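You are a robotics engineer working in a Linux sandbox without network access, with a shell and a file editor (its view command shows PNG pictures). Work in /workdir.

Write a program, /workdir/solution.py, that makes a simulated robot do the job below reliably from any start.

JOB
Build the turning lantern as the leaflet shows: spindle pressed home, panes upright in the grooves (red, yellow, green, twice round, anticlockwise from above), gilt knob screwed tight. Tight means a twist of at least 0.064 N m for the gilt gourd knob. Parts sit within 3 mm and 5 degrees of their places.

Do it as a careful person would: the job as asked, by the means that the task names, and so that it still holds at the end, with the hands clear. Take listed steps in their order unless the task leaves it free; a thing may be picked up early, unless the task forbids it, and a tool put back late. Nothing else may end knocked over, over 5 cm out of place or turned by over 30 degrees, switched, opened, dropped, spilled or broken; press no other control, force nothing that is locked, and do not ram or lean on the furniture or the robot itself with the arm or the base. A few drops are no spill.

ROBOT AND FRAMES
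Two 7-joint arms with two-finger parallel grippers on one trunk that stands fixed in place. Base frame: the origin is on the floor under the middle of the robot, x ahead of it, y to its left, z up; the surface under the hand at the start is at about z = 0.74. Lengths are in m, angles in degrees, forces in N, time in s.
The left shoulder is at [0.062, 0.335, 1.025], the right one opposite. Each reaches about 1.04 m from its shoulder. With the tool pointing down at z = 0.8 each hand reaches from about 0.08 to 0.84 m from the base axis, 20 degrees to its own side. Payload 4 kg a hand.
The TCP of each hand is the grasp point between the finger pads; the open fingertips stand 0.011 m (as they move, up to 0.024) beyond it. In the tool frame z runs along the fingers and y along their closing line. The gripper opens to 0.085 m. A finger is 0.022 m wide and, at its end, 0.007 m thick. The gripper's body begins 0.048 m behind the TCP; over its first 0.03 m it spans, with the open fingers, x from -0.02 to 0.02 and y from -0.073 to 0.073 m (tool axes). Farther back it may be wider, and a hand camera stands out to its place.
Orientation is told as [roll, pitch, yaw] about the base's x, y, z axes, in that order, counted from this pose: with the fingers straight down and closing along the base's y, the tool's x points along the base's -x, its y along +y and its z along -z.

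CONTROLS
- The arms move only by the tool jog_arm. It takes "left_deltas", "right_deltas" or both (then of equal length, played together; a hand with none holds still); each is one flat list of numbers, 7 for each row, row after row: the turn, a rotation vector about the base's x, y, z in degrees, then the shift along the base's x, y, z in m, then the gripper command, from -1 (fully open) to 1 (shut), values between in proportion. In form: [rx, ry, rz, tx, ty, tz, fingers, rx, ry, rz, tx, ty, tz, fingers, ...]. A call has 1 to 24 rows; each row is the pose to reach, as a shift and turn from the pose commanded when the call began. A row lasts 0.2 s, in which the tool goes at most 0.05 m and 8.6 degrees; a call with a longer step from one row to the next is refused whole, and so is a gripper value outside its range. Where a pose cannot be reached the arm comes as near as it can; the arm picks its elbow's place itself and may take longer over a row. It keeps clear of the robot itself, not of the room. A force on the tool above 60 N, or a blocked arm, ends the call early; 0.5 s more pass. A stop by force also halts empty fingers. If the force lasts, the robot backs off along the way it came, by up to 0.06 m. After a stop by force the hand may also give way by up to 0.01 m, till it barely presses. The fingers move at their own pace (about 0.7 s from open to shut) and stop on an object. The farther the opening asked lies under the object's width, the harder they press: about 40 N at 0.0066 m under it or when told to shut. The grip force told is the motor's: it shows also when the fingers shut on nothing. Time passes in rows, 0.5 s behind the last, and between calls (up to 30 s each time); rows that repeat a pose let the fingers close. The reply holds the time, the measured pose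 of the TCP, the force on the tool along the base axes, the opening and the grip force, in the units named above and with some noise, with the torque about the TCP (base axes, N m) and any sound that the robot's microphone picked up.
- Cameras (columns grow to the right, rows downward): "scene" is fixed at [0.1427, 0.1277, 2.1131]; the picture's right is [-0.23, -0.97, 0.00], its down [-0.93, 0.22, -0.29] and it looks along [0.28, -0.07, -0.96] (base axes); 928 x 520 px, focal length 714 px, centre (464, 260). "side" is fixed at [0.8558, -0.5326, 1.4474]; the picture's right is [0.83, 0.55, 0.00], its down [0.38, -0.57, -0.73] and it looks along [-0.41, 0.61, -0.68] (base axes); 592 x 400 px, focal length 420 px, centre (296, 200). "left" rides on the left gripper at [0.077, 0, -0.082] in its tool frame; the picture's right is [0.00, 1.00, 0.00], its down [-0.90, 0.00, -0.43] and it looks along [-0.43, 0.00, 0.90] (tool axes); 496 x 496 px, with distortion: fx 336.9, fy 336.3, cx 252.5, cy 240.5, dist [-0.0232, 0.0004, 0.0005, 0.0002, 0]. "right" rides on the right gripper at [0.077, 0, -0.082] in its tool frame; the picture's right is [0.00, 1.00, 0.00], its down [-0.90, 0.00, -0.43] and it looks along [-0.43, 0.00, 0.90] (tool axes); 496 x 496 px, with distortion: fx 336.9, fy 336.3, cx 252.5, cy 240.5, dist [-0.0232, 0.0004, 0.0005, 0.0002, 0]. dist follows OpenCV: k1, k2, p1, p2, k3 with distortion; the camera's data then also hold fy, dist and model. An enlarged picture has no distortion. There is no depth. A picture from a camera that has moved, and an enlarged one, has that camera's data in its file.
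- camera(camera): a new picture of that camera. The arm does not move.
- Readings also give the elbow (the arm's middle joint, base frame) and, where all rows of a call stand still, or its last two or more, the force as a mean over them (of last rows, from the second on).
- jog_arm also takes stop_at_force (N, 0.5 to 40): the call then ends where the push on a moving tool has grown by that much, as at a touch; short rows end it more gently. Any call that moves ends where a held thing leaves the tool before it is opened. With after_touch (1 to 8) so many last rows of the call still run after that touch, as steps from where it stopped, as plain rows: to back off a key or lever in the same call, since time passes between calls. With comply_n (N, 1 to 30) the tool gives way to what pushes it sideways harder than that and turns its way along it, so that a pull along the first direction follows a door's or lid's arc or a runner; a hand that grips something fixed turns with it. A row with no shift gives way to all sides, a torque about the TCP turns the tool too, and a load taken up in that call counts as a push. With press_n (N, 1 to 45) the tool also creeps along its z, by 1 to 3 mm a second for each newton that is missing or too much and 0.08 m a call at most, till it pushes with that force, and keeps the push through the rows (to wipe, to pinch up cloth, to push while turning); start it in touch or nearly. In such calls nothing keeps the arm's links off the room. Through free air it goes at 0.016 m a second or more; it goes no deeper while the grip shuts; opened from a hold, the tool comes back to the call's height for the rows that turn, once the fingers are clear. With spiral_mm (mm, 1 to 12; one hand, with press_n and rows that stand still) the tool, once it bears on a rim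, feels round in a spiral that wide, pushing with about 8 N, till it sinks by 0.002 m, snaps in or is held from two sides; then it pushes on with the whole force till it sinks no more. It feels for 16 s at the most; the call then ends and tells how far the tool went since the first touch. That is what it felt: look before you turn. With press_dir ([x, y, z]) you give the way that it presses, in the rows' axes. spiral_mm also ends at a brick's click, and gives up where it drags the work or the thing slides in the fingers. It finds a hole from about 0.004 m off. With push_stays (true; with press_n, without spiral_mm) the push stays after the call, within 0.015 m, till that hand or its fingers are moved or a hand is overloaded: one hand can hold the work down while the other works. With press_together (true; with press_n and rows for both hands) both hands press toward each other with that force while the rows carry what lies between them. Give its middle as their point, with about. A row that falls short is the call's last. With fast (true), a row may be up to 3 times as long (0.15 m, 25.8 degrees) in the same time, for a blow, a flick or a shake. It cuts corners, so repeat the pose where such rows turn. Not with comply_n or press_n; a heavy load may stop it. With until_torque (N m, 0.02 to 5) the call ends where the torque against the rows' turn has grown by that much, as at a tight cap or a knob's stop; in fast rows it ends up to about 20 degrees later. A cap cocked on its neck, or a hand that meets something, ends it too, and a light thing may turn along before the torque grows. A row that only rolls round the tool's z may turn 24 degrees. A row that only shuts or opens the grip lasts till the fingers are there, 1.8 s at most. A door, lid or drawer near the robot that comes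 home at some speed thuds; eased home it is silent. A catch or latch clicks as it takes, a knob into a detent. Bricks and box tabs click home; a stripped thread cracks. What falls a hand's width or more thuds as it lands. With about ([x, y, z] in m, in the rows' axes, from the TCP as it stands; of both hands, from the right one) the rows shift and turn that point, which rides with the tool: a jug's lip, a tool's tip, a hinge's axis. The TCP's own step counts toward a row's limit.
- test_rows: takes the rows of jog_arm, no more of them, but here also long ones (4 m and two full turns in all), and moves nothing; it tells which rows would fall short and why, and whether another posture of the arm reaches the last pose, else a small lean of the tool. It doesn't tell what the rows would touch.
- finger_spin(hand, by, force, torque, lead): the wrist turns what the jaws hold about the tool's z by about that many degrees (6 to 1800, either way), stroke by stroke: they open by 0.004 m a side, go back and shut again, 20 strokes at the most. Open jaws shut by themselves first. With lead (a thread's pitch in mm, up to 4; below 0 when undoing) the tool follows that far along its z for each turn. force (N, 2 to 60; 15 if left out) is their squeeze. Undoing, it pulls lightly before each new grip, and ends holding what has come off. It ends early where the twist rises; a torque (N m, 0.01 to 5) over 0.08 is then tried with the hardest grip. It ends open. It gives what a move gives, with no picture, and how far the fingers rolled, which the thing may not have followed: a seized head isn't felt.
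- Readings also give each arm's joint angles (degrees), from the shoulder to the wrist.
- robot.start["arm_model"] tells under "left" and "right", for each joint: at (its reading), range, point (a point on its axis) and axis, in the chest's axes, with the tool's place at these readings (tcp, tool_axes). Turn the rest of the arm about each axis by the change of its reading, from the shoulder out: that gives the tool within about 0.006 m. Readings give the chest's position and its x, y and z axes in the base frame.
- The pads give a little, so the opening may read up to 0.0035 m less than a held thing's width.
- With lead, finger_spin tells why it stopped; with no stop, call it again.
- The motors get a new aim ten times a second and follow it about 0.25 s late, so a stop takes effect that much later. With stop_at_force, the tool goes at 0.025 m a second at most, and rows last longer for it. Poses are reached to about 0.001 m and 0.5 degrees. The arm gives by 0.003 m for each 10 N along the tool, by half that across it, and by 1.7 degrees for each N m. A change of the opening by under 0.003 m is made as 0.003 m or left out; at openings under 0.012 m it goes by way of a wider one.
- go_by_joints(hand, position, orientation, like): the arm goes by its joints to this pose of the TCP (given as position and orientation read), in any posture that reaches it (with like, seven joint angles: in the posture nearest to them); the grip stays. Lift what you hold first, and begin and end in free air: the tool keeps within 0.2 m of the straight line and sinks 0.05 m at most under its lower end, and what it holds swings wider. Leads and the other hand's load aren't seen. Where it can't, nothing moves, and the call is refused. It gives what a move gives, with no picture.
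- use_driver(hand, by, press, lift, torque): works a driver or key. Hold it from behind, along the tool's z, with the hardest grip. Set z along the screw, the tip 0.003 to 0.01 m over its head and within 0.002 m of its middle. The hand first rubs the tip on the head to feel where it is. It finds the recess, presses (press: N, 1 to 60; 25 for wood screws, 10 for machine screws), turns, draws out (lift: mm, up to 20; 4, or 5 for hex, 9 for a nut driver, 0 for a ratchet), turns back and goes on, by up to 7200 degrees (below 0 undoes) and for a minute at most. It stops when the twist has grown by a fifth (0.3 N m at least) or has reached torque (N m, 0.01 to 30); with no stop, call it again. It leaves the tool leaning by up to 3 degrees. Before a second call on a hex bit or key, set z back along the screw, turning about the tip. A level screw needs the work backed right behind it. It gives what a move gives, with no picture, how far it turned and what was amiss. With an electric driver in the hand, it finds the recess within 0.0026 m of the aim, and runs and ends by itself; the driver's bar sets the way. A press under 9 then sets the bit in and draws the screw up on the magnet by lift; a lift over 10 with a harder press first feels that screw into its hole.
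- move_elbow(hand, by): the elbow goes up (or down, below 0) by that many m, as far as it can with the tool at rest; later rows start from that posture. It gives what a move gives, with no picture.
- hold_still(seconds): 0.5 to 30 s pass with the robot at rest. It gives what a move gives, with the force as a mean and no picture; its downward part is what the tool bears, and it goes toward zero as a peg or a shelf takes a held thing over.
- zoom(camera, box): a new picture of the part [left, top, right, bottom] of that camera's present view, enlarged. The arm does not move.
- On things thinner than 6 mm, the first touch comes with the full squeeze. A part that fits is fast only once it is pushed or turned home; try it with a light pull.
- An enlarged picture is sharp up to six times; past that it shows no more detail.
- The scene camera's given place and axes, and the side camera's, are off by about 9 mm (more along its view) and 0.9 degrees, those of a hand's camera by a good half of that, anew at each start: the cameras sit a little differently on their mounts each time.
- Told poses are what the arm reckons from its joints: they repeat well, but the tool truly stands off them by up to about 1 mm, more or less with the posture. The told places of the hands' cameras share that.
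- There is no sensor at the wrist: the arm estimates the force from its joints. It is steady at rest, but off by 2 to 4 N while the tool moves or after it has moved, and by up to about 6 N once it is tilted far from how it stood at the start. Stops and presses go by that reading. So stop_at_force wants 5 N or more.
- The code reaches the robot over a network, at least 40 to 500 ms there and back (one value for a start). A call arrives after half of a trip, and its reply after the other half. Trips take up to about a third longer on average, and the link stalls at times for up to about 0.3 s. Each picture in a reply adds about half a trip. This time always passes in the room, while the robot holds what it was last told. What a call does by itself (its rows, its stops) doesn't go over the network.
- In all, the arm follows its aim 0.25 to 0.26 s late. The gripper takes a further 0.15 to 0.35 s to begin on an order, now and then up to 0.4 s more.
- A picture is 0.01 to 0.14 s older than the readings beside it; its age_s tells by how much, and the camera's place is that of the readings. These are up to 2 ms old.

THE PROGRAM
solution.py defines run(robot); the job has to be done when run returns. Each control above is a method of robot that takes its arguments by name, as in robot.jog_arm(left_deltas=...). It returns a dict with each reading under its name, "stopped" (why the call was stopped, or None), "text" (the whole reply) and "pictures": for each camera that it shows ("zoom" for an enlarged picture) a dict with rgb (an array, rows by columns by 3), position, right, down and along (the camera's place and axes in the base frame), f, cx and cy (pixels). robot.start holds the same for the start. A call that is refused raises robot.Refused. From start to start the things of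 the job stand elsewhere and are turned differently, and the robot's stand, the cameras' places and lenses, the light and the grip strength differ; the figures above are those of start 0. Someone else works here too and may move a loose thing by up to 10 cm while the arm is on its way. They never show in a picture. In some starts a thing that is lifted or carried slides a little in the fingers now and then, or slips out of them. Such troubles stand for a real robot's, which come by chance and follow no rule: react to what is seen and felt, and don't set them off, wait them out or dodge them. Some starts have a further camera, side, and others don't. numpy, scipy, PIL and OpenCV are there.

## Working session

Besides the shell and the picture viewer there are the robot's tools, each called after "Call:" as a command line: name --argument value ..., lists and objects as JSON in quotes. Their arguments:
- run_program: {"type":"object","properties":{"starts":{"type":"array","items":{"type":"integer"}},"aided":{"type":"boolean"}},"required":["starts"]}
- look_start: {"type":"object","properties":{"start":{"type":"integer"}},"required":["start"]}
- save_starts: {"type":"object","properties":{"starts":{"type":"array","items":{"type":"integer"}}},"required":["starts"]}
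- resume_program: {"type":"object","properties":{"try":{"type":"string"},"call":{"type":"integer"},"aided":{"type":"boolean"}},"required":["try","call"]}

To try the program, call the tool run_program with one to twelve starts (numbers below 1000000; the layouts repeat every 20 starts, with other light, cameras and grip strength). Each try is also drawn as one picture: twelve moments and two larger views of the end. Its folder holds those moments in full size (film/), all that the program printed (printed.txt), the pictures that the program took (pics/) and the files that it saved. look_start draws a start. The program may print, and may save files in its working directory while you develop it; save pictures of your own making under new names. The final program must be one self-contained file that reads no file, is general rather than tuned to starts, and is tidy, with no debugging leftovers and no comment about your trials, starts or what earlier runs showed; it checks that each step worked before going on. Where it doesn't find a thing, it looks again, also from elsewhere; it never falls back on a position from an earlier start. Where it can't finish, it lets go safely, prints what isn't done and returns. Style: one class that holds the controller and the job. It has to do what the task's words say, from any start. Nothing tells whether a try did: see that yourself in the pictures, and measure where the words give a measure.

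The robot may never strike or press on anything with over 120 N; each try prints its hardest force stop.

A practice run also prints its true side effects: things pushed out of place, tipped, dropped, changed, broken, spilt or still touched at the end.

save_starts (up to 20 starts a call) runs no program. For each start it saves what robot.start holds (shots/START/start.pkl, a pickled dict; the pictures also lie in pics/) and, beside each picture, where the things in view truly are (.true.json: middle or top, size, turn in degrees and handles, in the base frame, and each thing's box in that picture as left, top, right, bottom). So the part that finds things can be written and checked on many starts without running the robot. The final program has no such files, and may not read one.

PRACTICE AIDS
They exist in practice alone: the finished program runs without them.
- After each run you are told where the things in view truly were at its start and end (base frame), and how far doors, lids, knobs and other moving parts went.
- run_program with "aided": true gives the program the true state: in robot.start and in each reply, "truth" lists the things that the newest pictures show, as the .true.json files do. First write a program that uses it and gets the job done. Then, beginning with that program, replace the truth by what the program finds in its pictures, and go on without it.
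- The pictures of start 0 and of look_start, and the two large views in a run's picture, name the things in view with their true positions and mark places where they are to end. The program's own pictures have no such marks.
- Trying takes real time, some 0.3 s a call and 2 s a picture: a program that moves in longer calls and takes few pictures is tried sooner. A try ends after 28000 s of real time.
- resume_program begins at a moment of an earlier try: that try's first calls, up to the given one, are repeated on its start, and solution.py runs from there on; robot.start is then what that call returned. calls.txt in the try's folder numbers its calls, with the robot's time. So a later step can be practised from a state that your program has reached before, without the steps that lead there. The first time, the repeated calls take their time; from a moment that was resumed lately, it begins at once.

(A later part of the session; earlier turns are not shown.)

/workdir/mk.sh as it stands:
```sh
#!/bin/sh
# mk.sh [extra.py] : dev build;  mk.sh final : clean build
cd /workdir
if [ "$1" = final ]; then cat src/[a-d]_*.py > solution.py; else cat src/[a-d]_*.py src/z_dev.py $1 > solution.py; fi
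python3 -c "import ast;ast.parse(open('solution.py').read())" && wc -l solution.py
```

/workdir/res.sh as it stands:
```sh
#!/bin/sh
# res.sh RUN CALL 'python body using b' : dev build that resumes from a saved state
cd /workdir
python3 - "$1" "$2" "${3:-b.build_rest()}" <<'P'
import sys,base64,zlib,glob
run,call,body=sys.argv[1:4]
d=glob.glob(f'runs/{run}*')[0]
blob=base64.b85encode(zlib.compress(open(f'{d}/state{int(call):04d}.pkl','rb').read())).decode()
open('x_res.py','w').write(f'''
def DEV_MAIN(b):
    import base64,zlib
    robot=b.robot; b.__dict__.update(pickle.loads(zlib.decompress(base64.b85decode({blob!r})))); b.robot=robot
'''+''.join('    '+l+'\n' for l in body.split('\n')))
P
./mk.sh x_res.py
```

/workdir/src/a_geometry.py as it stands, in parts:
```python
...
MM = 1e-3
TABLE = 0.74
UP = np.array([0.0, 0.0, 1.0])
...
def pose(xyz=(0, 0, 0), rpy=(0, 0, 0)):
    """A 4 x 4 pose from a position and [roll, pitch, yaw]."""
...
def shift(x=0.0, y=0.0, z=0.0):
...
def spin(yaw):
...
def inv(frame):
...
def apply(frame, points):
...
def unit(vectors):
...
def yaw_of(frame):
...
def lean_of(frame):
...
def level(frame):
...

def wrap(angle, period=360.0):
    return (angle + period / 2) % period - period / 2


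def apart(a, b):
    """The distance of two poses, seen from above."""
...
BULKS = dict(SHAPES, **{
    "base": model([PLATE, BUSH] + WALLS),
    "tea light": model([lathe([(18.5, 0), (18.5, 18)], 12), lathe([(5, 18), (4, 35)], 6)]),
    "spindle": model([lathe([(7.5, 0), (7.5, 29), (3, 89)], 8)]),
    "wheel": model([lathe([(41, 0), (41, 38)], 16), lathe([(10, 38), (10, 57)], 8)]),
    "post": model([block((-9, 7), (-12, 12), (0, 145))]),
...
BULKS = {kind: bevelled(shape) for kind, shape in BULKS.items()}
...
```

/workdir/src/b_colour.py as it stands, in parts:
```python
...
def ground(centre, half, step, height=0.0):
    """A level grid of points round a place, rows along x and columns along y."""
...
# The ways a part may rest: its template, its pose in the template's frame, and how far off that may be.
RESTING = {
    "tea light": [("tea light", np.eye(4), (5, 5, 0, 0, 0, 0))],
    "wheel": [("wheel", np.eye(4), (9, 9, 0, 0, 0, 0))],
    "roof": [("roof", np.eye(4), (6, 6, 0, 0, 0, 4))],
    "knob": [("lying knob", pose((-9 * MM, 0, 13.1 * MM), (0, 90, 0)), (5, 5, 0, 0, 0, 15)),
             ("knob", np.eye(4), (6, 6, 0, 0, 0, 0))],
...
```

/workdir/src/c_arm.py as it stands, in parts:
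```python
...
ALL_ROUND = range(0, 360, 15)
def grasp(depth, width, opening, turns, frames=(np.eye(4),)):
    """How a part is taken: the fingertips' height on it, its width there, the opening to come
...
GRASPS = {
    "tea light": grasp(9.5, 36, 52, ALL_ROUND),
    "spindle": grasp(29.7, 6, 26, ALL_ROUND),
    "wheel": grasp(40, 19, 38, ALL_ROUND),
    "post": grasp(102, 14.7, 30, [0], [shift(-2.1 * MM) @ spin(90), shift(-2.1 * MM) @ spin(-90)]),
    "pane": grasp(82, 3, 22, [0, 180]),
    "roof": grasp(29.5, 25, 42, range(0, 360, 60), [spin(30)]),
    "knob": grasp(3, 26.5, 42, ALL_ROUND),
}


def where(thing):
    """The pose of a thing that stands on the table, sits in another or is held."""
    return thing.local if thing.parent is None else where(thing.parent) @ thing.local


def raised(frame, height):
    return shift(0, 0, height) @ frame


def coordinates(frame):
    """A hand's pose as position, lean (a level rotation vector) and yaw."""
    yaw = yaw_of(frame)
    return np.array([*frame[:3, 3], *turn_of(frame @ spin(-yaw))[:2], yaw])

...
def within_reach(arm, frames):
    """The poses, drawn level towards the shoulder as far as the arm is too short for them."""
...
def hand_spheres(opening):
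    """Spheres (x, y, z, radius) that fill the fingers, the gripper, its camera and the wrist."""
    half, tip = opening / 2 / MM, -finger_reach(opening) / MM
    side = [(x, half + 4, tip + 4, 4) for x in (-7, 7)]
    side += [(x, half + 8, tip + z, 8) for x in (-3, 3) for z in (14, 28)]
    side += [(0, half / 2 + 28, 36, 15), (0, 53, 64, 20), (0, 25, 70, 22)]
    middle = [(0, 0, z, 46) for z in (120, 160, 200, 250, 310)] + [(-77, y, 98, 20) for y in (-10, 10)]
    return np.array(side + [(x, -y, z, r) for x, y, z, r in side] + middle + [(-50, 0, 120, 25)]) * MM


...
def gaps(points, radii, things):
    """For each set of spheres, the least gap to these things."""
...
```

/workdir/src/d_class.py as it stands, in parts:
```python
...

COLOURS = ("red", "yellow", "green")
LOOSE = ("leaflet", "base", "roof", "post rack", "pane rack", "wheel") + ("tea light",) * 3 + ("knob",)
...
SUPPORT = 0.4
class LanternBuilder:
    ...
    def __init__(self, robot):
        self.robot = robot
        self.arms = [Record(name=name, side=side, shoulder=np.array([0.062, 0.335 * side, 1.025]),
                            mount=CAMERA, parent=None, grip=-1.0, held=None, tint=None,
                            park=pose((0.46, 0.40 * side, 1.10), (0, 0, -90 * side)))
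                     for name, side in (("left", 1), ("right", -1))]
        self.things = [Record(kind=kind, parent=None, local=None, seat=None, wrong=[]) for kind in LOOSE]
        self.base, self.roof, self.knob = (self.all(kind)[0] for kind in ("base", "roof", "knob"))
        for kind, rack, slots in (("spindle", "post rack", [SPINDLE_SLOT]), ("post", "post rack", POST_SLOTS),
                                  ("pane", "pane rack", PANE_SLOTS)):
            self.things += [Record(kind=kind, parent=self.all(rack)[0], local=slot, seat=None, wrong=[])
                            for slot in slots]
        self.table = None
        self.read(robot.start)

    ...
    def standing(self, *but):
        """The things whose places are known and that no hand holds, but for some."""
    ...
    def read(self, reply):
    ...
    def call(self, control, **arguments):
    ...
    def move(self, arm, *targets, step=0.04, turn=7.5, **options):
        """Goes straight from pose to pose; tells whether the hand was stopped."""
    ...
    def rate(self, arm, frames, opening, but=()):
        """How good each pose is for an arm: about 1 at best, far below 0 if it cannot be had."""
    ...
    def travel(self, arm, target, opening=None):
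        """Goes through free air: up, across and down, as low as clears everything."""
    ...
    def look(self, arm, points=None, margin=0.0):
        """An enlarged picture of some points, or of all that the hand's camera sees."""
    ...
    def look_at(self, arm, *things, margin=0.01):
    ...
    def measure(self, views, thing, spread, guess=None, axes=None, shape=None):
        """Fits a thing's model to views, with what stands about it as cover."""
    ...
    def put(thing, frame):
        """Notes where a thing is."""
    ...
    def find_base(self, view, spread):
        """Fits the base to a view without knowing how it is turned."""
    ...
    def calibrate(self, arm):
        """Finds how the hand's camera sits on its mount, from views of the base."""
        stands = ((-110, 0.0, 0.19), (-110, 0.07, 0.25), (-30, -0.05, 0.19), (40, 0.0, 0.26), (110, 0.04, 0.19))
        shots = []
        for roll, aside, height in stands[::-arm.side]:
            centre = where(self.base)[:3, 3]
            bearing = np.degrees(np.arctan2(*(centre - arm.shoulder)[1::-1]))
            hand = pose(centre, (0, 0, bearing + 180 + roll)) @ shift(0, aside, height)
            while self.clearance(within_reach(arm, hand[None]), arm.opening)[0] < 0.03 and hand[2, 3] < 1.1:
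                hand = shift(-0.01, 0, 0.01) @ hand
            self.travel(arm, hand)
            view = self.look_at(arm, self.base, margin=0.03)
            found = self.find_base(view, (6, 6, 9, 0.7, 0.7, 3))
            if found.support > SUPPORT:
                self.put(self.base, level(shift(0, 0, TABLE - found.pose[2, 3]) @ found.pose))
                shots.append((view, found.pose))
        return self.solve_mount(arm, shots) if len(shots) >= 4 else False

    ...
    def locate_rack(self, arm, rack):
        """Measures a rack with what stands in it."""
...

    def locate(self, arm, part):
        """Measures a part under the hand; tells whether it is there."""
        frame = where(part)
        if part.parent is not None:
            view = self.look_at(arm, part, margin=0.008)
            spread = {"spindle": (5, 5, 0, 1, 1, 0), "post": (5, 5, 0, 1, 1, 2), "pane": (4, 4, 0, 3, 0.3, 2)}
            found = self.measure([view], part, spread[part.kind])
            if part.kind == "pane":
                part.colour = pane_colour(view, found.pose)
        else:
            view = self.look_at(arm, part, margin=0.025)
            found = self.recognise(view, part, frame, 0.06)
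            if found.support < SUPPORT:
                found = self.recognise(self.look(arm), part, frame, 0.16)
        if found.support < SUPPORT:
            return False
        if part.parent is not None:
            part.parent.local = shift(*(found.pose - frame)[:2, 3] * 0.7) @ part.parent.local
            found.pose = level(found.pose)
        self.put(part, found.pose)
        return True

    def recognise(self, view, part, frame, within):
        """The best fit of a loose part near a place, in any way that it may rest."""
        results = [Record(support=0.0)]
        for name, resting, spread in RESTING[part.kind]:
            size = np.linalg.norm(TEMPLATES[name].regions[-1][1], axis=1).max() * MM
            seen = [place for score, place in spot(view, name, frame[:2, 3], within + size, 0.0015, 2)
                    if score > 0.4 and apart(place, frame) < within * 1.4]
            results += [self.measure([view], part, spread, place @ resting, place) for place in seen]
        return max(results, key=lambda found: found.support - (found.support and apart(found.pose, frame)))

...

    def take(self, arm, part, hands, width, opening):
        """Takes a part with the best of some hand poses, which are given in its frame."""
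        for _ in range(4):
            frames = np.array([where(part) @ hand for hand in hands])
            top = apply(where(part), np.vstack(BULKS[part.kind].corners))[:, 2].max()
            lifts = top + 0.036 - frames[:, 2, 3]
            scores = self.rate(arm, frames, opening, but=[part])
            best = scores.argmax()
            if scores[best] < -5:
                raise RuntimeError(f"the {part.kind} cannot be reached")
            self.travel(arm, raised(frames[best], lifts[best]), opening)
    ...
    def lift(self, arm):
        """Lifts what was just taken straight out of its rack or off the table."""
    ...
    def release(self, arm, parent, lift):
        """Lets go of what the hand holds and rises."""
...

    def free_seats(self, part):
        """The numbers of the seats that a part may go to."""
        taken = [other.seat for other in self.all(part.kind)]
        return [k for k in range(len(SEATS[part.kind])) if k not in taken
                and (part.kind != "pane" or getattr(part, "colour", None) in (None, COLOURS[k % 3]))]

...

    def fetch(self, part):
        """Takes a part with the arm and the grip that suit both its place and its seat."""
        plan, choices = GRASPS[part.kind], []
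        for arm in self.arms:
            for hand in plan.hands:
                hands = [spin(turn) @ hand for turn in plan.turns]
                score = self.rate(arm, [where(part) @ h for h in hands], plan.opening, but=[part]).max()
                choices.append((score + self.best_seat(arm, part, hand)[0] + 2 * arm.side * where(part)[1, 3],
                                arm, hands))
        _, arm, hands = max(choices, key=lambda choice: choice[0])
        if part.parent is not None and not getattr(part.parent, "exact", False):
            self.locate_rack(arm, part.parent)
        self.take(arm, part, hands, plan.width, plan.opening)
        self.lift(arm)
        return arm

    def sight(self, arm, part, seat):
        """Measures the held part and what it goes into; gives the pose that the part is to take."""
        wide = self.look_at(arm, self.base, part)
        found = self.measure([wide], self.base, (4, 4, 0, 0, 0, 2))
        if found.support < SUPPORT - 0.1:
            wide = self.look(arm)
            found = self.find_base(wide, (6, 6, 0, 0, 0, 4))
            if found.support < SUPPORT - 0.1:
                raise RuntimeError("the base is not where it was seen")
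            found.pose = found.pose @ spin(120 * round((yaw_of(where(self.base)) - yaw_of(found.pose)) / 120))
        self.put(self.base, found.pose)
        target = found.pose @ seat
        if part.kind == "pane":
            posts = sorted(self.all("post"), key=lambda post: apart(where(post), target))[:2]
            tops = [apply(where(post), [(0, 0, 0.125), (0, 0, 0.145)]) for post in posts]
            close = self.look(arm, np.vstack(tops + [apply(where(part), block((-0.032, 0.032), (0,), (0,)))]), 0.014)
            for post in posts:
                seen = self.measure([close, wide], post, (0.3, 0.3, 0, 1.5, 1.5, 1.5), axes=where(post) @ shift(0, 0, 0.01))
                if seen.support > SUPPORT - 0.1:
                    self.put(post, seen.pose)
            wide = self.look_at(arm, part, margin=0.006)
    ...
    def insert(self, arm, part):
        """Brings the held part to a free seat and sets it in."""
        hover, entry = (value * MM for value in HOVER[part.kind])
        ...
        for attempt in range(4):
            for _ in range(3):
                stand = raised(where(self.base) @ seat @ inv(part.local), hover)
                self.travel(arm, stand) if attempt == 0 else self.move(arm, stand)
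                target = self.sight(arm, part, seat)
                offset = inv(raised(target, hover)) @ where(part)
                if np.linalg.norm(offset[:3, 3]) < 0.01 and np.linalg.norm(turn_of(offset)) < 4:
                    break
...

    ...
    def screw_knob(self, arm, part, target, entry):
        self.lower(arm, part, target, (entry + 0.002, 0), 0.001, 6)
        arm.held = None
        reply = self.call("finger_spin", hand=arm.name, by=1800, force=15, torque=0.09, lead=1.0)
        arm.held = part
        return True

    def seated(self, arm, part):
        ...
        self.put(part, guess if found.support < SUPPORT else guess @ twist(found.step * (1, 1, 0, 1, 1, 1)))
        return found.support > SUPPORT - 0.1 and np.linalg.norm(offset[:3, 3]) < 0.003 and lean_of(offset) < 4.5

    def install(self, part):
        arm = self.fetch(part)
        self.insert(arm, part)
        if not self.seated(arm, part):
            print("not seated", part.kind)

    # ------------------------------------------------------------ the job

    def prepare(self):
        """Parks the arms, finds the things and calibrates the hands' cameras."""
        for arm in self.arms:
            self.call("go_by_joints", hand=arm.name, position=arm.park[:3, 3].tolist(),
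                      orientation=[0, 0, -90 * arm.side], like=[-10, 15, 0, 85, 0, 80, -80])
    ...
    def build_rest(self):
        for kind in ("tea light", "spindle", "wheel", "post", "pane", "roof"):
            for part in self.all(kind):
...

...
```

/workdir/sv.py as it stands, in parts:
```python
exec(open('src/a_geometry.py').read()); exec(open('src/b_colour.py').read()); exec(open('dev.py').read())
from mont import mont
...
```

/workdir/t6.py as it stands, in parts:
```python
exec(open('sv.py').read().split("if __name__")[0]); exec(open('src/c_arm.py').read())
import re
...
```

View /workdir/v/m.jpg

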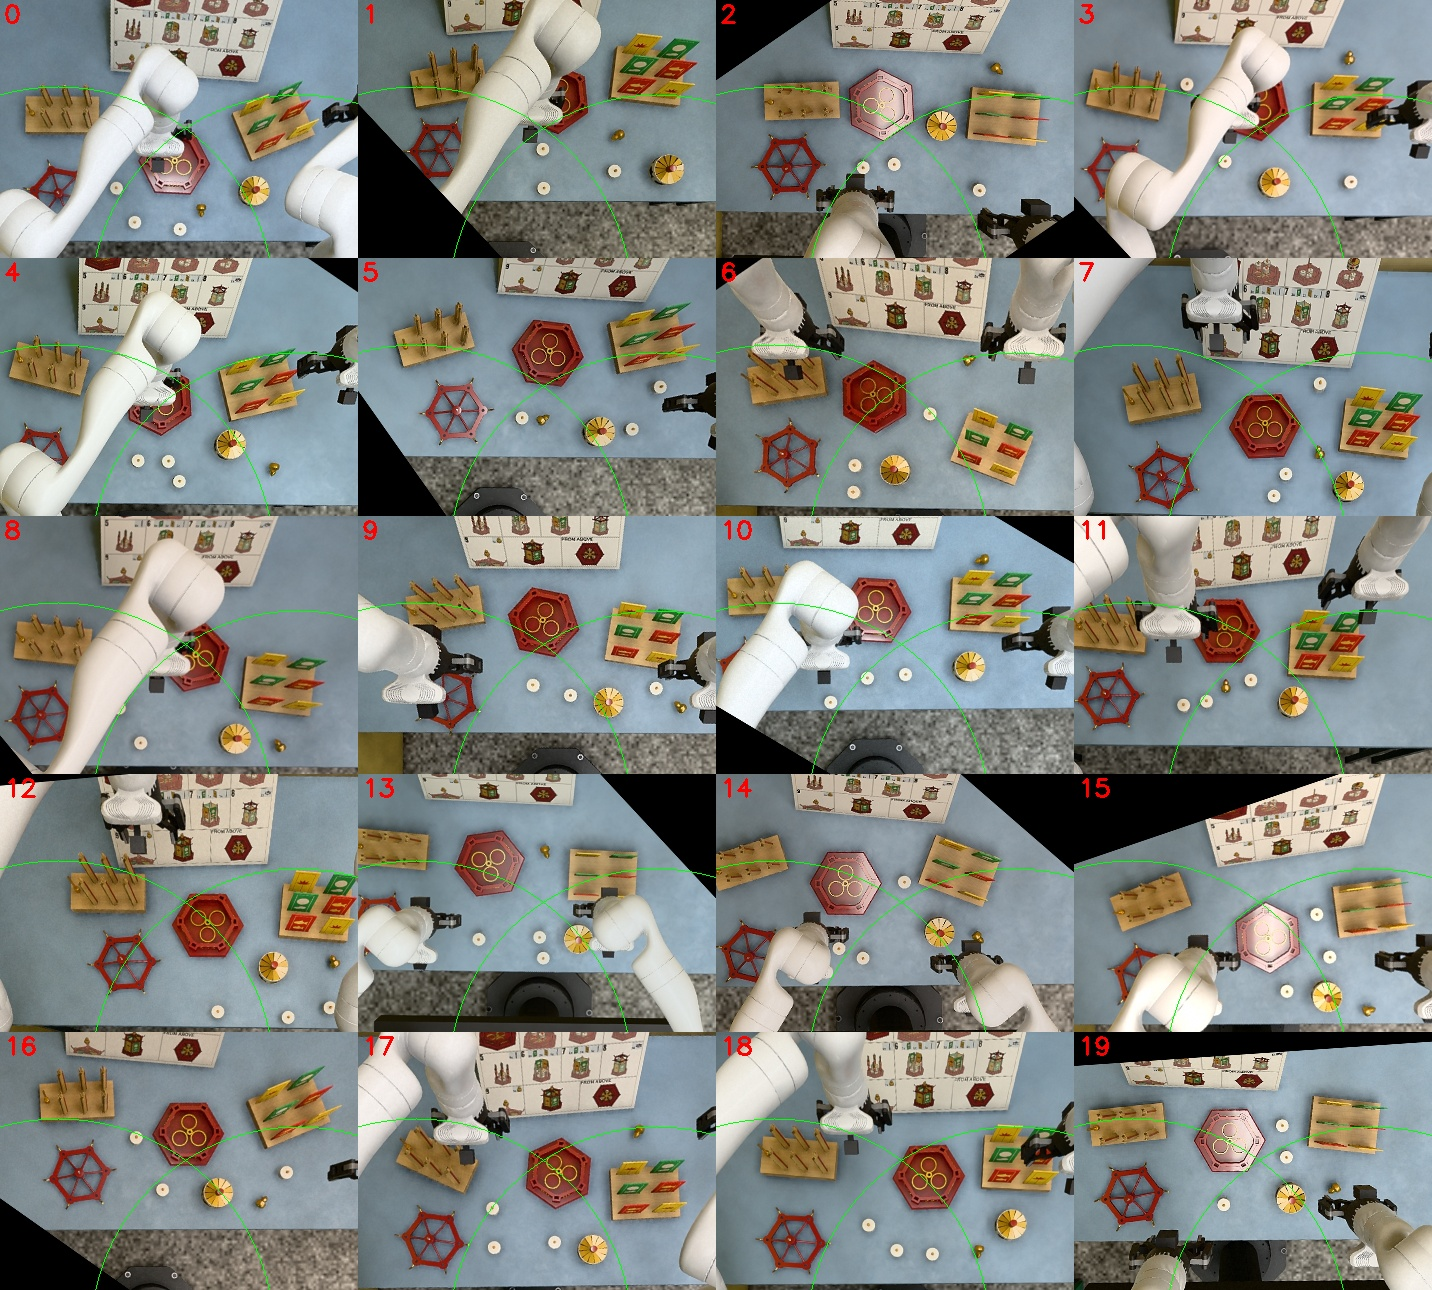

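```bash
cd /workdir && python3 - <<'E'
p='src/b_colour.py'; s=open(p).read()
s=s.replace('''RESTING = {
''','''KNOB_LYING = pose((-9 * MM, 0, 13.1 * MM), (0, 90, 0))
RESTING = {
''').replace('''("lying knob", pose((-9 * MM, 0, 13.1 * MM), (0, 90, 0)), (5''','''("lying knob", KNOB_LYING, (5''')
open(p,'w').write(s)

p='src/c_arm.py'; s=open(p).read()
s=s.replace('''    "knob": grasp(3, 26.5, 42, ALL_ROUND),
}
''','''    "knob": grasp(3, 26.5, 42, ALL_ROUND),
    "base": grasp(21, 10.1, 24, range(0, 360, 60), [shift(65 * MM) @ spin(yaw) for yaw in (90, -90)]),
    "lying knob": grasp(0, 26.5, 42, [0], [inv(KNOB_LYING) @ pose((lean / 12 * MM, 0, 7.6 * MM), (0, lean, 0))
                                           @ spin(yaw) for lean in (30, 15, 0, -15, -30) for yaw in (180, 0)]),
}
# With this grip the hand can hold the knob on the table both lying and standing.
TIPPING_GRIP = GRASPS["lying knob"].hands[0]


def grasp_for(part):
    lying = part.kind == "knob" and lean_of(where(part)) > 45
    return GRASPS["lying knob" if lying else part.kind]


def all_hands(plan):
    return [spin(turn) @ hand for hand in plan.hands for turn in plan.turns]
''')
s=s.replace("middle = [(0, 0, z, 46) for z in (120, 160, 200, 250, 310)] + [(-77, y, 98, 20) for y in (-10, 10)]","middle = [(0, 0, z, 46) for z in (120, 160, 200, 250)] + [(-77, y, 98, 20) for y in (-10, 10)]")
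s=s.replace("middle + [(-50, 0, 120, 25)]) * MM","middle\n                    + [(-50, 0, 120, 25), (0, 0, 310, 65)]) * MM")
open(p,'w').write(s)

p='src/d_class.py'; s=open(p).read()
s=s.replace('''    def locate(self, arm, part):
        """Measures a part under the hand; tells whether it is there."""
        frame = where(part)
''','''    def locate_base(self, arm):
        """Measures the base under the hand; gives the view."""
        view = self.look_at(arm, self.base, *[arm.held] * (arm.held is not None))
        found = self.measure([view], self.base, (4, 4, 0, 0, 0, 2))
        if found.support < SUPPORT:
            view = self.look(arm)
            moved = self.find_base(view, (6, 6, 0, 0, 0, 4))
            moved.pose = moved.pose @ spin(120 * round((yaw_of(where(self.base)) - yaw_of(moved.pose)) / 120))
            found = max(found, moved, key=lambda result: result.support)
        if found.support < SUPPORT - 0.1:
            raise RuntimeError("the base is not where it was seen")
        self.put(self.base, found.pose)
        return view

    def locate(self, arm, part):
        """Measures a part under the hand; tells whether it is there."""
        if part is self.base:
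            return bool(self.locate_base(arm))
        frame = where(part)
''')
s=s.replace('''            spread = {"spindle": (5, 5, 0, 1, 1, 0), "post": (5, 5, 0, 1, 1, 2), "pane": (4, 4, 0, 3, 0.3, 2)}
            found = self.measure([view], part, spread[part.kind])''','''            spread = {"post": (5, 5, 0, 1, 1, 2), "pane": (4, 4, 0, 3, 0.3, 2), "roof": (5, 5, 0, 1, 1, 2)}
            found = self.measure([view], part, spread.get(part.kind, (5, 5, 0, 1, 1, 0)))''')
s=s.replace('''        results = [Record(support=0.0)]
        for name, resting, spread in RESTING[part.kind]:
''','''        results = [Record(support=0.0)]
        for name, resting, spread in RESTING[part.kind]:
            if lean_of(frame @ inv(resting)) < 5:
                results.append(self.measure([view], part, spread, frame, frame @ inv(resting)))
''')
s=s.replace('''    def take(self, arm, part, hands, width, opening):
        """Takes a part with the best of some hand poses, which are given in its frame."""
''','''    def take(self, arm, part, hands):
        """Takes a part with the best of some hand poses, which are given in its frame."""
        width, opening = grasp_for(part).width, grasp_for(part).opening
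''')
s=s.replace("self.take(arm, part, hands, plan.width, plan.opening)","self.take(arm, part, hands)")
s=s.replace('''        wide = self.look_at(arm, self.base, part)
        found = self.measure([wide], self.base, (4, 4, 0, 0, 0, 2))
        if found.support < SUPPORT - 0.1:
            wide = self.look(arm)
            found = self.find_base(wide, (6, 6, 0, 0, 0, 4))
            if found.support < SUPPORT - 0.1:
                raise RuntimeError("the base is not where it was seen")
            found.pose = found.pose @ spin(120 * round((yaw_of(where(self.base)) - yaw_of(found.pose)) / 120))
        self.put(self.base, found.pose)
        target = found.pose @ seat
''','''        wide = self.locate_base(arm)
        target = where(self.base) @ seat
''')
s=s.replace('''    def free_seats(self, part):''','''    def on_table(self, points, margin):
        """Which points lie that far inside the table's edge."""
        return (points[:, :2] @ self.table[:, :2].T + self.table[:, 2]).max(1) < -margin

    def put_down(self, arm, resting, next_hand):
        """Sets the held part on a free place, so that it rests as given and suits its next grip."""
        part = arm.held
        size = np.linalg.norm(apply(resting, np.vstack(BULKS[part.kind].corners))[:, :2], axis=1).max()
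        points = ground((0.5, 0), (0.26, 0.55), 0.025, 0.01).reshape(-1, 3)
        room = gaps(points[:, None], size, self.standing())
        lantern = np.min([np.linalg.norm(points - frame[:3, 3], axis=1) for frame in (where(self.base), self.site)], 0)
        worth = (12 * np.minimum(room, 0.06) + 12 * np.minimum(lantern - size, 0.22)
                 - np.linalg.norm(points - where(part)[:3, 3], axis=1))
        reach = np.linalg.norm((points - arm.shoulder)[:, :2], axis=1)
        free = np.flatnonzero(self.on_table(points, size + 0.04) & (room > 0.015) & (lantern > size + 0.12)
                              & (reach > 0.3) & (reach < 0.66))
        free = free[np.argsort(-worth[free])[:36]]
        if not len(free):
            raise RuntimeError(f"there is no room to put the {part.kind} down")
        places = np.array([pose((*points[k, :2], TABLE), (0, 0, yaw)) @ resting
                           for k in free for yaw in range(0, 360, 30)])
        scores = np.repeat(worth[free], 12) + sum(self.rate(arm, places @ hand, part.width + 0.016)
                                                  for hand in (inv(part.local), next_hand))
        target = places[scores.argmax()] @ inv(part.local)
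        self.travel(arm, raised(target, 0.016))
        self.move(arm, raised(target, -0.0003), step=0.002, stop_at_force=7)
        if where(part)[2, 3] - places[0, 2, 3] > 0.004:
            self.move(arm, raised(target, 0.03))
            raise RuntimeError(f"the {part.kind} met something on its way down")
        self.release(arm, None, 0.045)
        part.local = places[scores.argmax()]

    def best_grip(self, part, hands):
        """The score of the best of some hand poses on a part, and the arm for it."""
        frames = [where(part) @ hand for hand in hands]
        return max(((self.rate(arm, frames, grasp_for(part).opening, but=[part]).max()
                     + 2 * arm.side * where(part)[1, 3], arm) for arm in self.arms), key=lambda option: option[0])

    def visit(self, part):
        """Has a close look at a loose part from above."""
        hands = [inv(where(part)) @ pose(where(part)[:3, 3], (0, 0, yaw)) @ shift(-0.01, 0, 0.16) for yaw in ALL_ROUND]
        arm = min(self.arms, key=lambda arm: np.linalg.norm(where(part)[:3, 3] - arm.shoulder))
        frames = within_reach(arm, where(part) @ np.array(hands))
        self.travel(arm, frames[self.rate(arm, frames, 0.085).argmax()], 0.085)
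        if not self.locate(arm, part):
            part.wrong.append(where(part))
            raise RuntimeError(f"the {part.kind} is not where it was seen")

    def put_aside(self, part):
        """Moves a loose part to a free place; a lying knob is stood up if the hand can get at it for that."""
        self.visit(part)
        plan = grasp_for(part)
        hands, resting, next_hand = all_hands(plan), np.eye(4), GRASPS[part.kind].hands[0]
        if plan is GRASPS["lying knob"]:
            if self.best_grip(part, [TIPPING_GRIP])[0] > 0.5:
                hands = [TIPPING_GRIP]
            else:
                resting, next_hand = KNOB_LYING, TIPPING_GRIP
        arm = self.best_grip(part, hands)[1]
        self.take(arm, part, hands)
        self.lift(arm)
        self.put_down(arm, resting, next_hand)

    def drag(self, whole, handles, offset):
        """Slides a thing over the table by the best of some handles: itself or parts that stand in it."""
        inside = [whole] + [part for part in self.things if part.parent is whole]
        options = []
        for arm, handle in [(arm, handle) for arm in self.arms for handle in handles]:
            plan = GRASPS[handle.kind]
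            frames = where(handle) @ np.array(all_hands(plan))
            scores = (self.rate(arm, frames, plan.opening, but=[handle])
                      + self.rate(arm, offset @ frames, plan.opening, but=inside))
            options.append((scores.max(), arm, handle, all_hands(plan)[scores.argmax()]))
        _, arm, handle, hand = max(options, key=lambda option: option[0])
        parent = handle.parent
        self.take(arm, handle, [hand])
        start = arm.local
        self.move(arm, offset @ start, step=0.005, stop_at_force=15)
        if parent is not None:
            parent.local, parent.exact = shift(*(arm.local - start)[:2, 3]) @ parent.local, False
        self.release(arm, parent, 0.045)
        handle.local = level(handle.local) if parent is not None else grounded(handle.local)

    def overreach(self, points):
        """How much too far these places of the base are for an arm to work at all its seats."""
        return np.max([np.linalg.norm((points - arm.shoulder)[..., :2], axis=-1) - limit
                       for arm, limit in zip(self.arms, (0.605, 0.585))], axis=0)

    def make_room(self):
        """Slides the base to where both arms reach all of it, and first clears its way."""
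        self.site = where(self.base)
        start = self.site[:3, 3] + 0.01 * UP
        if self.overreach(start) < 0.008:
            return
        sites = ground((0.48, 0), (0.1, 0.2), 0.008, 0.01).reshape(-1, 3)
        sites = sites[self.overreach(sites) < 0]
        paths = start + (sites - start)[:, None] * np.linspace(0.2, 1, 5)[:, None]
        about = [thing for thing in self.standing(self.base) if thing.parent is None]
        small = [thing for thing in about if thing.kind in ("tea light", "wheel", "knob")]
        large = [thing for thing in about if thing.kind not in ("tea light", "wheel", "knob")]
        in_the_way = np.array([gaps(paths, 0.102, [thing]) < 0.012 for thing in small]).reshape(-1, len(sites))
        cost = (np.linalg.norm(sites - start, axis=1) + 0.04 * in_the_way.sum(0) + ~self.on_table(sites, 0.11)
                - 3 * np.minimum(gaps(paths, 0.102, large), 0.02) - np.minimum(gaps(paths[:, -1:], 0.102, large), 0.05))
        best = cost.argmin()
        self.site = pose((*sites[best, :2], TABLE))
        for thing, blocks in zip(small, in_the_way[:, best]):
            if blocks:
                self.put_aside(thing)
        tall = [part for part in self.things if part.seat is not None and part.kind != "tea light"]
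        top = max(tall, key=lambda part: STEPS.index(part.kind), default=self.base)
        self.drag(self.base, [part for part in tall if part.kind == top.kind] or [self.base],
                  shift(*(self.site - where(self.base))[:2, 3]))

    def draw_nearer(self, arm, rack):
        """Draws a rack a little nearer if its farthest part is at the end of the arm's reach."""
        parts = [part for part in self.things if part.parent is rack]
        way = max(((arm.shoulder - where(part)[:3, 3])[:2] for part in parts), key=np.linalg.norm)
        if np.linalg.norm(way) > 0.695:
            self.drag(rack, parts, shift(*unit(way) * (np.linalg.norm(way) - 0.682)))
            self.locate_rack(arm, rack)

    def free_seats(self, part):''')
s=s.replace('''    def fetch(self, part):
        """Takes a part with the arm and the grip that suit both its place and its seat."""
''','''    def choose(self, part):
        """The score, the arm and the hand poses that suit both a part's place and its seat."""
''')
s=s.replace('''        _, arm, hands = max(choices, key=lambda choice: choice[0])
        if part.parent is not None and not getattr(part.parent, "exact", False):
            self.locate_rack(arm, part.parent)
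''','''        return max(choices, key=lambda choice: choice[0])

    def fetch(self, part):
        """Takes a part from its place; gives the arm that holds it."""
        _, arm, hands = self.choose(part)
        if part.parent is not None and not getattr(part.parent, "exact", False):
            self.locate_rack(arm, part.parent)
            self.draw_nearer(arm, part.parent)
''')
s=s.replace('''        arm.held = None
        reply = self.call("finger_spin", hand=arm.name, by=1800, force=15, torque=0.09, lead=1.0)
        arm.held = part
        return True
''','''        for _ in range(3):
            reply = self.call("finger_spin", hand=arm.name, by=1800, force=15, torque=0.1, lead=1.0)
            print(reply["text"][:90], reply["text"][-500:])
        return True
''')
s=s.replace('''    def install(self, part):
        arm = self.fetch(part)
''','''    def install(self, part):
        if part.kind != "tea light" or self.choose(part)[0] < -3:
            self.make_room()
        if part.kind == "post" and self.knob.local is not None and apart(where(self.knob), self.site) < 0.21:
            self.put_aside(self.knob)
        if part is self.knob:
            self.visit(part)
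            for _ in range(3):
                if grasp_for(part) is GRASPS["lying knob"]:
                    self.put_aside(part)
        arm = self.fetch(part)
''')
s=s.replace('''for kind in ("tea light", "spindle", "wheel", "post", "pane", "roof"):''','''for kind in STEPS:''')
s=s.replace('''COLOURS = (''','''STEPS = ("tea light", "spindle", "wheel", "post", "pane", "roof", "knob")
COLOURS = (''')
s=s.replace("self.table = None\n","self.table = self.site = None\n")
s=s.replace("self.put(self.base, level(shift(0, 0, TABLE - found.pose[2, 3]) @ found.pose))","self.put(self.base, grounded(found.pose))")
s=s.replace("np.linalg.norm(offset[:3, 3]) < 0.003 and","np.linalg.norm(offset[:3, 3]) < (0.006 if part.kind == 'pane' else 0.003) and")
open(p,'w').write(s)
p='src/a_geometry.py'; s=open(p).read()
s=s.replace('''def wrap(angle, period=360.0):
    return (angle + period / 2) % period - period / 2
''','''def grounded(frame):
    """A pose set level on the table."""
    return pose((*frame[:2, 3], TABLE), (0, 0, yaw_of(frame)))
''')
open(p,'w').write(s)
E
grep -n "wrap(" src/*.py; ./res.sh 013 300; ls runs/013_start0/*.pkl | grep state
```

```text
src/d_class.py:74:        corners[:, 5] = np.unwrap(corners[:, 5], period=360)
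1501 solution.py
runs/013_start0/state0199.pkl
runs/013_start0/state0219.pkl
runs/013_start0/state0235.pkl
runs/013_start0/state0251.pkl
runs/013_start0/state0268.pkl
runs/013_start0/state0284.pkl
runs/013_start0/state0300.pkl
```

Call:
resume_program --try "013_start0" --call 300

```text
start 0: the program ran to its end; ended at 684 s after 31 calls; force stops 0; side effects: lantern knob is still touched; picture: runs/014_start0/film.png
truly, at the start (base frame, m): lantern base middle [0.482, 0.007, 0.758], turned -93.0 degrees; battery tea light middle [0.292, -0.008, 0.757], turned -157.0 degrees; battery tea light middle [0.408, 0.17, 0.757], turned 96.0 degrees; battery tea light middle [0.311, 0.118, 0.757], turned 123.0 degrees; paper carp wheel middle [0.397, -0.214, 0.768], turned 144.0 degrees; grooved lantern post middle [0.584, 0.356, 0.818], turned -90.0 degrees; grooved lantern post middle [0.583, 0.301, 0.818], turned -90.0 degrees; grooved lantern post middle [0.583, 0.246, 0.818], turned -90.0 degrees; grooved lantern post middle [0.644, 0.356, 0.818], turned -90.0 degrees; grooved lantern post middle [0.643, 0.301, 0.818], turned -90.0 degrees; grooved lantern post middle [0.643, 0.246, 0.818], turned -90.0 degrees; red lantern pane middle [0.52, -0.246, 0.798], turned -68.0 degrees; yellow lantern pane middle [0.556, -0.335, 0.798], turned -68.0 degrees; green lantern pane middle [0.571, -0.225, 0.798], turned -68.0 degrees; red lantern pane middle [0.607, -0.314, 0.798], turned -68.0 degrees; yellow lantern pane middle [0.622, -0.205, 0.798], turned -68.0 degrees
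truly, at the end (base frame, m): lantern base middle [0.483, 0.008, 0.758], turned -93.0 degrees; battery tea light middle [0.47, 0.034, 0.772], turned 170.0 degrees; battery tea light middle [0.467, -0.016, 0.772], turned 95.0 degrees; battery tea light middle [0.514, 0.006, 0.772], turned 44.0 degrees; paper carp wheel middle [0.483, 0.008, 0.829], turned 171.0 degrees; grooved lantern post middle [0.544, -0.032, 0.829], turned -33.0 degrees; grooved lantern post middle [0.418, -0.025, 0.828], turned -153.0 degrees; grooved lantern post middle [0.479, -0.064, 0.828], turned -93.0 degrees; grooved lantern post middle [0.487, 0.081, 0.828], turned 87.0 degrees; grooved lantern post middle [0.548, 0.041, 0.828], turned 27.0 degrees; grooved lantern post middle [0.422, 0.048, 0.829], turned 147.0 degrees; red lantern pane middle [0.548, 0.004, 0.83], turned -93.0 degrees; yellow lantern pane middle [0.519, 0.063, 0.83], turned -33.0 degrees; green lantern pane middle [0.513, -0.05, 0.83], turned 26.0 degrees; red lantern pane middle [0.418, 0.012, 0.83], turned 86.0 degrees; yellow lantern pane middle [0.447, -0.046, 0.83], turned -33.0 degrees
```

```bash
cd /workdir && cut -c1-600 runs/014_start0/printed.txt | tail -n +14
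```

```text
 311  636.1   fit#116 roof HELD [-0.3 -0.2 -52.7|0.1 -0.1 150.1] step [-0.1, -0.2, 0.6, -0.0, 0.2, 0.1] sup 0.66 n1000 t0.8
 312  640.0   jog l 2  [482.3 5.9 959.2|-0.1 -0.2 -94.0] w25.6 F [0.2, 0.4, -0.3] j3 -27 j7 -135 
 313  643.0   jog l 12 {'stop_at_force': 7} [483.4 6.0 939.6|0.1 -0.2 -94.0] w25.6 F [0.8, 0.9, 4.0] j3 -26 j7 -136 
 314  645.0   jog l 2  [483.1 6.2 939.5|0.1 -0.2 -93.9] w37.3 F [0.6, 0.0, -0.3] j3 -26 j7 -136 
 315  646.1   jog l 2  [483.1 6.5 983.3|0.2 -0.3 -93.9] w37.3 F [0.5, -0.2, -0.4] j3 -26 j7 -134 
 316  646.1   fit#117 roof [483.2 7.2 886.7|-0.3 0.1 56.8] step [1.1, 0.2, 0.7, -0.3, 0.1, 0.7] sup 0.67 n500 t0.5
 316  646.1 SEATED roof 0
 316  646.1 INSTALL knob
 317  650.0   jog l 12  [459.3 399.4 1099.6|-0.1 0.1 -90.2] w84.8 F [1.3, -0.3, -0.9] j3 -20 j7 -84 
 318  655.1   jog r 22  [361.1 -68.8 899.4|-0.1 -0.1 -165.0] w85.1 F [0.0, -0.9, 0.5] j3 -32 j7 -43 
solution.py:1082: UserWarning: Gimbal lock detected. Setting third angle to zero since it is not possible to uniquely determine all angles.
  results += [self.measure([view], part, spread, place @ resting, place) for place in seen]
 319  655.1   fit#118 knob [360.8 -69.3 753.1|-179.3 90.0 0.0] step [1.5, 1.0, 0.0, 0.0, 0.0, -0.7] sup 0.61 n484 t0.4
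 319  655.1   fit#119 knob [352.3 -69.1 740.0|0.0 0.0 0.0] step [0.3, 1.9, 0.0, 0.0, 0.0, 0.0] sup 0.24 n492 t0.2
 319  655.1   fit#120 knob [352.3 -69.1 740.0|0.0 0.0 0.0] step [1.3, -0.1, 0.0, 0.0, 0.0, 0.0] sup 0.23 n492 t0.2
 320  658.2   jog r 5  [369.4 -64.3 913.2|-0.1 0.1 -150.1] w85.1 F [-0.7, -0.5, 0.5] j3 -38 j7 -30 
solution.py:1078: UserWarning: Gimbal lock detected. Setting third angle to zero since it is not possible to uniquely determine all angles.
  results.append(self.measure([view], part, spread, frame, frame @ inv(resting)))
 321  658.2   fit#121 knob [361.0 -69.2 753.1|-179.7 90.0 0.0] step [-0.2, -0.0, 0.0, 0.0, 0.0, 0.4] sup 0.66 n453 t0.4
 321  658.2   fit#122 knob [361.0 -69.2 753.1|-179.5 90.0 0.0] step [1.2, -1.8, 0.0, 0.0, 0.0, -0.5] sup 0.66 n453 t0.3
 321  658.2   fit#123 knob [323.7 -45.6 753.1|64.7 90.0 0.0] step [2.1, 2.1, 0.0, 0.0, 0.0, -4.7] sup 0.24 n385 t0.2
 321  658.2   fit#124 knob [349.0 -69.1 740.0|0.0 0.0 0.0] step [7.2, -1.8, 0.0, 0.0, 0.0, 0.0] sup 0.19 n456 t0.2
 322  664.9   jog r 22  [339.3 -68.7 943.3|4.1 -28.5 -8.2] w42.5 F [1.9, -1.4, -0.7] j3 -63 j7 58 
 323  667.2   jog r 8  [338.3 -68.8 802.8|-0.3 -30.1 -0.4] w42.5 F [0.4, -2.8, -1.1] j3 -47 j7 26 
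 324  667.2   fit#125 knob [365.4 -68.8 753.1|179.8 90.0 0.0] step [-4.4, -0.3, 0.0, 0.0, 0.0, 0.5] sup 0.38 n429 t0.4
 324  667.2   fit#126 knob [365.4 -68.8 753.1|179.8 90.0 0.0] step [-4.4, -1.5, 0.0, 0.0, 0.0, 12.2] sup 0.38 n430 t0.3
 324  667.2   fit#127 knob [359.1 -69.2 740.0|0.0 0.0 0.0] step [2.1, 1.0, -0.0, -0.0, -0.0, 0.0] sup 0.17 n410 t0.1
 325  667.2   fit#128 knob [364.8 -69.1 753.1|179.1 90.0 0.0] step [-3.8, 0.1, 0.0, 0.0, 0.0, 1.3] sup 0.61 n190 t0.2
 325  667.2   fit#129 knob [364.8 -69.3 753.1|-180.0 90.0 0.0] step [-5.0, -0.6, 0.0, -0.0, -0.0, 12.0] sup 0.60 n186 t0.1
 325  667.2   fit#130 knob [353.5 -69.3 740.0|0.0 0.0 0.0] step [-4.0, 1.9, -0.0, -0.0, -0.0, 0.0] sup 0.22 n183 t0.1
 326  671.1   jog r 2  [340.9 -69.7 796.8|0.4 -29.7 0.7] w42.5 F [0.4, -2.0, -1.4] j3 -46 j7 25 
 327  673.2   jog r 7 {'stop_at_force': 9} [340.8 -69.8 767.7|-0.3 -30.1 1.1] w42.5 F [0.5, -1.2, -0.2] j3 -43 j7 20 
 328  674.9   jog r 2  [340.9 -69.8 768.0|-0.3 -30.1 1.0] w28.1 F [0.5, -1.4, 0.4] j3 -43 j7 20 
 329  676.6   jog r 5  [341.6 -69.6 792.5|-0.2 -30.1 1.0] w28.1 F [-0.9, -2.0, -2.8] j3 -45 j7 25 
 330  683.2   jog r 22  [329.8 140.9 782.0|43.2 32.4 -145.8] w28.1 F [0.6, -2.7, -1.5] j3 5 j7 -91 
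 331  684.1   jog r 9  [330.2 141.7 781.9|42.5 33.0 -147.0] w28.1 F [0.9, -2.8, -1.0] j3 5 j7 -91 
Traceback (most recent call last):
  File "solution.py", line 1492, in run
    DEV_MAIN(b)
    ~~~~~~~~^^^
  File "solution.py", line 1501, in DEV_MAIN
    b.build_rest()
    ~~~~~~~~~~~~^^
  File "solution.py", line 1436, in build_rest
    self.install(part)
    ~~~~~~~~~~~~^^^^^^
  File "solution.py", line 1486, in install
    s.log('INSTALL',part.kind); s.save(); return super().install(part)
                                                 ~~~~~~~~~~~~~~~^^^^^^
  File "solution.py", line 1409, in install
    self.put_aside(part)
    ~~~~~~~~~~~~~~^^^^^^
  File "solution.py", line 1202, in put_aside
    self.put_down(arm, resting, next_hand)
    ~~~~~~~~~~~~~^^^^^^^^^^^^^^^^^^^^^^^^^
  File "solution.py", line 1165, in put_down
    self.travel(arm, raised(target, 0.016))
    ~~~~~~~~~~~^^^^^^^^^^^^^^^^^^^^^^^^^^^^
  File "solution.py", line 878, in travel
    raise RuntimeError(f"the {arm.name} arm fell short")
RuntimeError: the right arm fell short
                                                                                                                                                                                                                                                                                                                                                                                                                                                                                                                                                                                                                        
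```

```bash
cd /workdir && cut -c1-200 runs/014_start0/printed.txt | sed -n 9,14p; python3 mont.py v/m.jpg 3 1 runs/014_start0/fit121a.jpg runs/014_start0/fit125a.jpg runs/014_start0/fit128a.jpg runs/014_start0/fit113a.jpg runs/014_start0/fit114a.jpg runs/014_start0/film/11*.png
```

```text
 307  630.2   jog l 2  [390.2 329.0 793.4|0.1 -0.3 -100.6] w25.6 F [0.3, 0.4, -1.0] j3 -15 j7 -97 
 308  631.9   jog l 5  [390.2 329.0 817.7|0.1 -0.3 -100.6] w25.6 F [1.3, 0.1, -2.9] j3 -18 j7 -96 
 309  636.1   jog l 17  [483.4 7.5 968.9|-0.1 0.3 -93.5] w25.6 F [0.5, -0.6, -1.1] j3 -27 j7 -136 
 310  636.1   fit#114 base [482.7 6.2 740.0|0.0 0.0 116.0] step [-1.2, 1.1, 0.0, 0.0, -0.0, -0.8] sup 0.63 n291 t0.4
 311  636.1   fit#115 roof HELD [-0.3 -0.2 -52.7|0.1 -0.1 150.1] step [-0.2, -0.1, 0.7, -0.0, 0.1, 0.1] sup 0.65 n1000 t0.8
 311  636.1   fit#116 roof HELD [-0.3 -0.2 -52.7|0.1 -0.1 150.1] step [-0.1, -0.2, 0.6, -0.0, 0.2, 0.1] sup 0.66 n1000 t0.8
```

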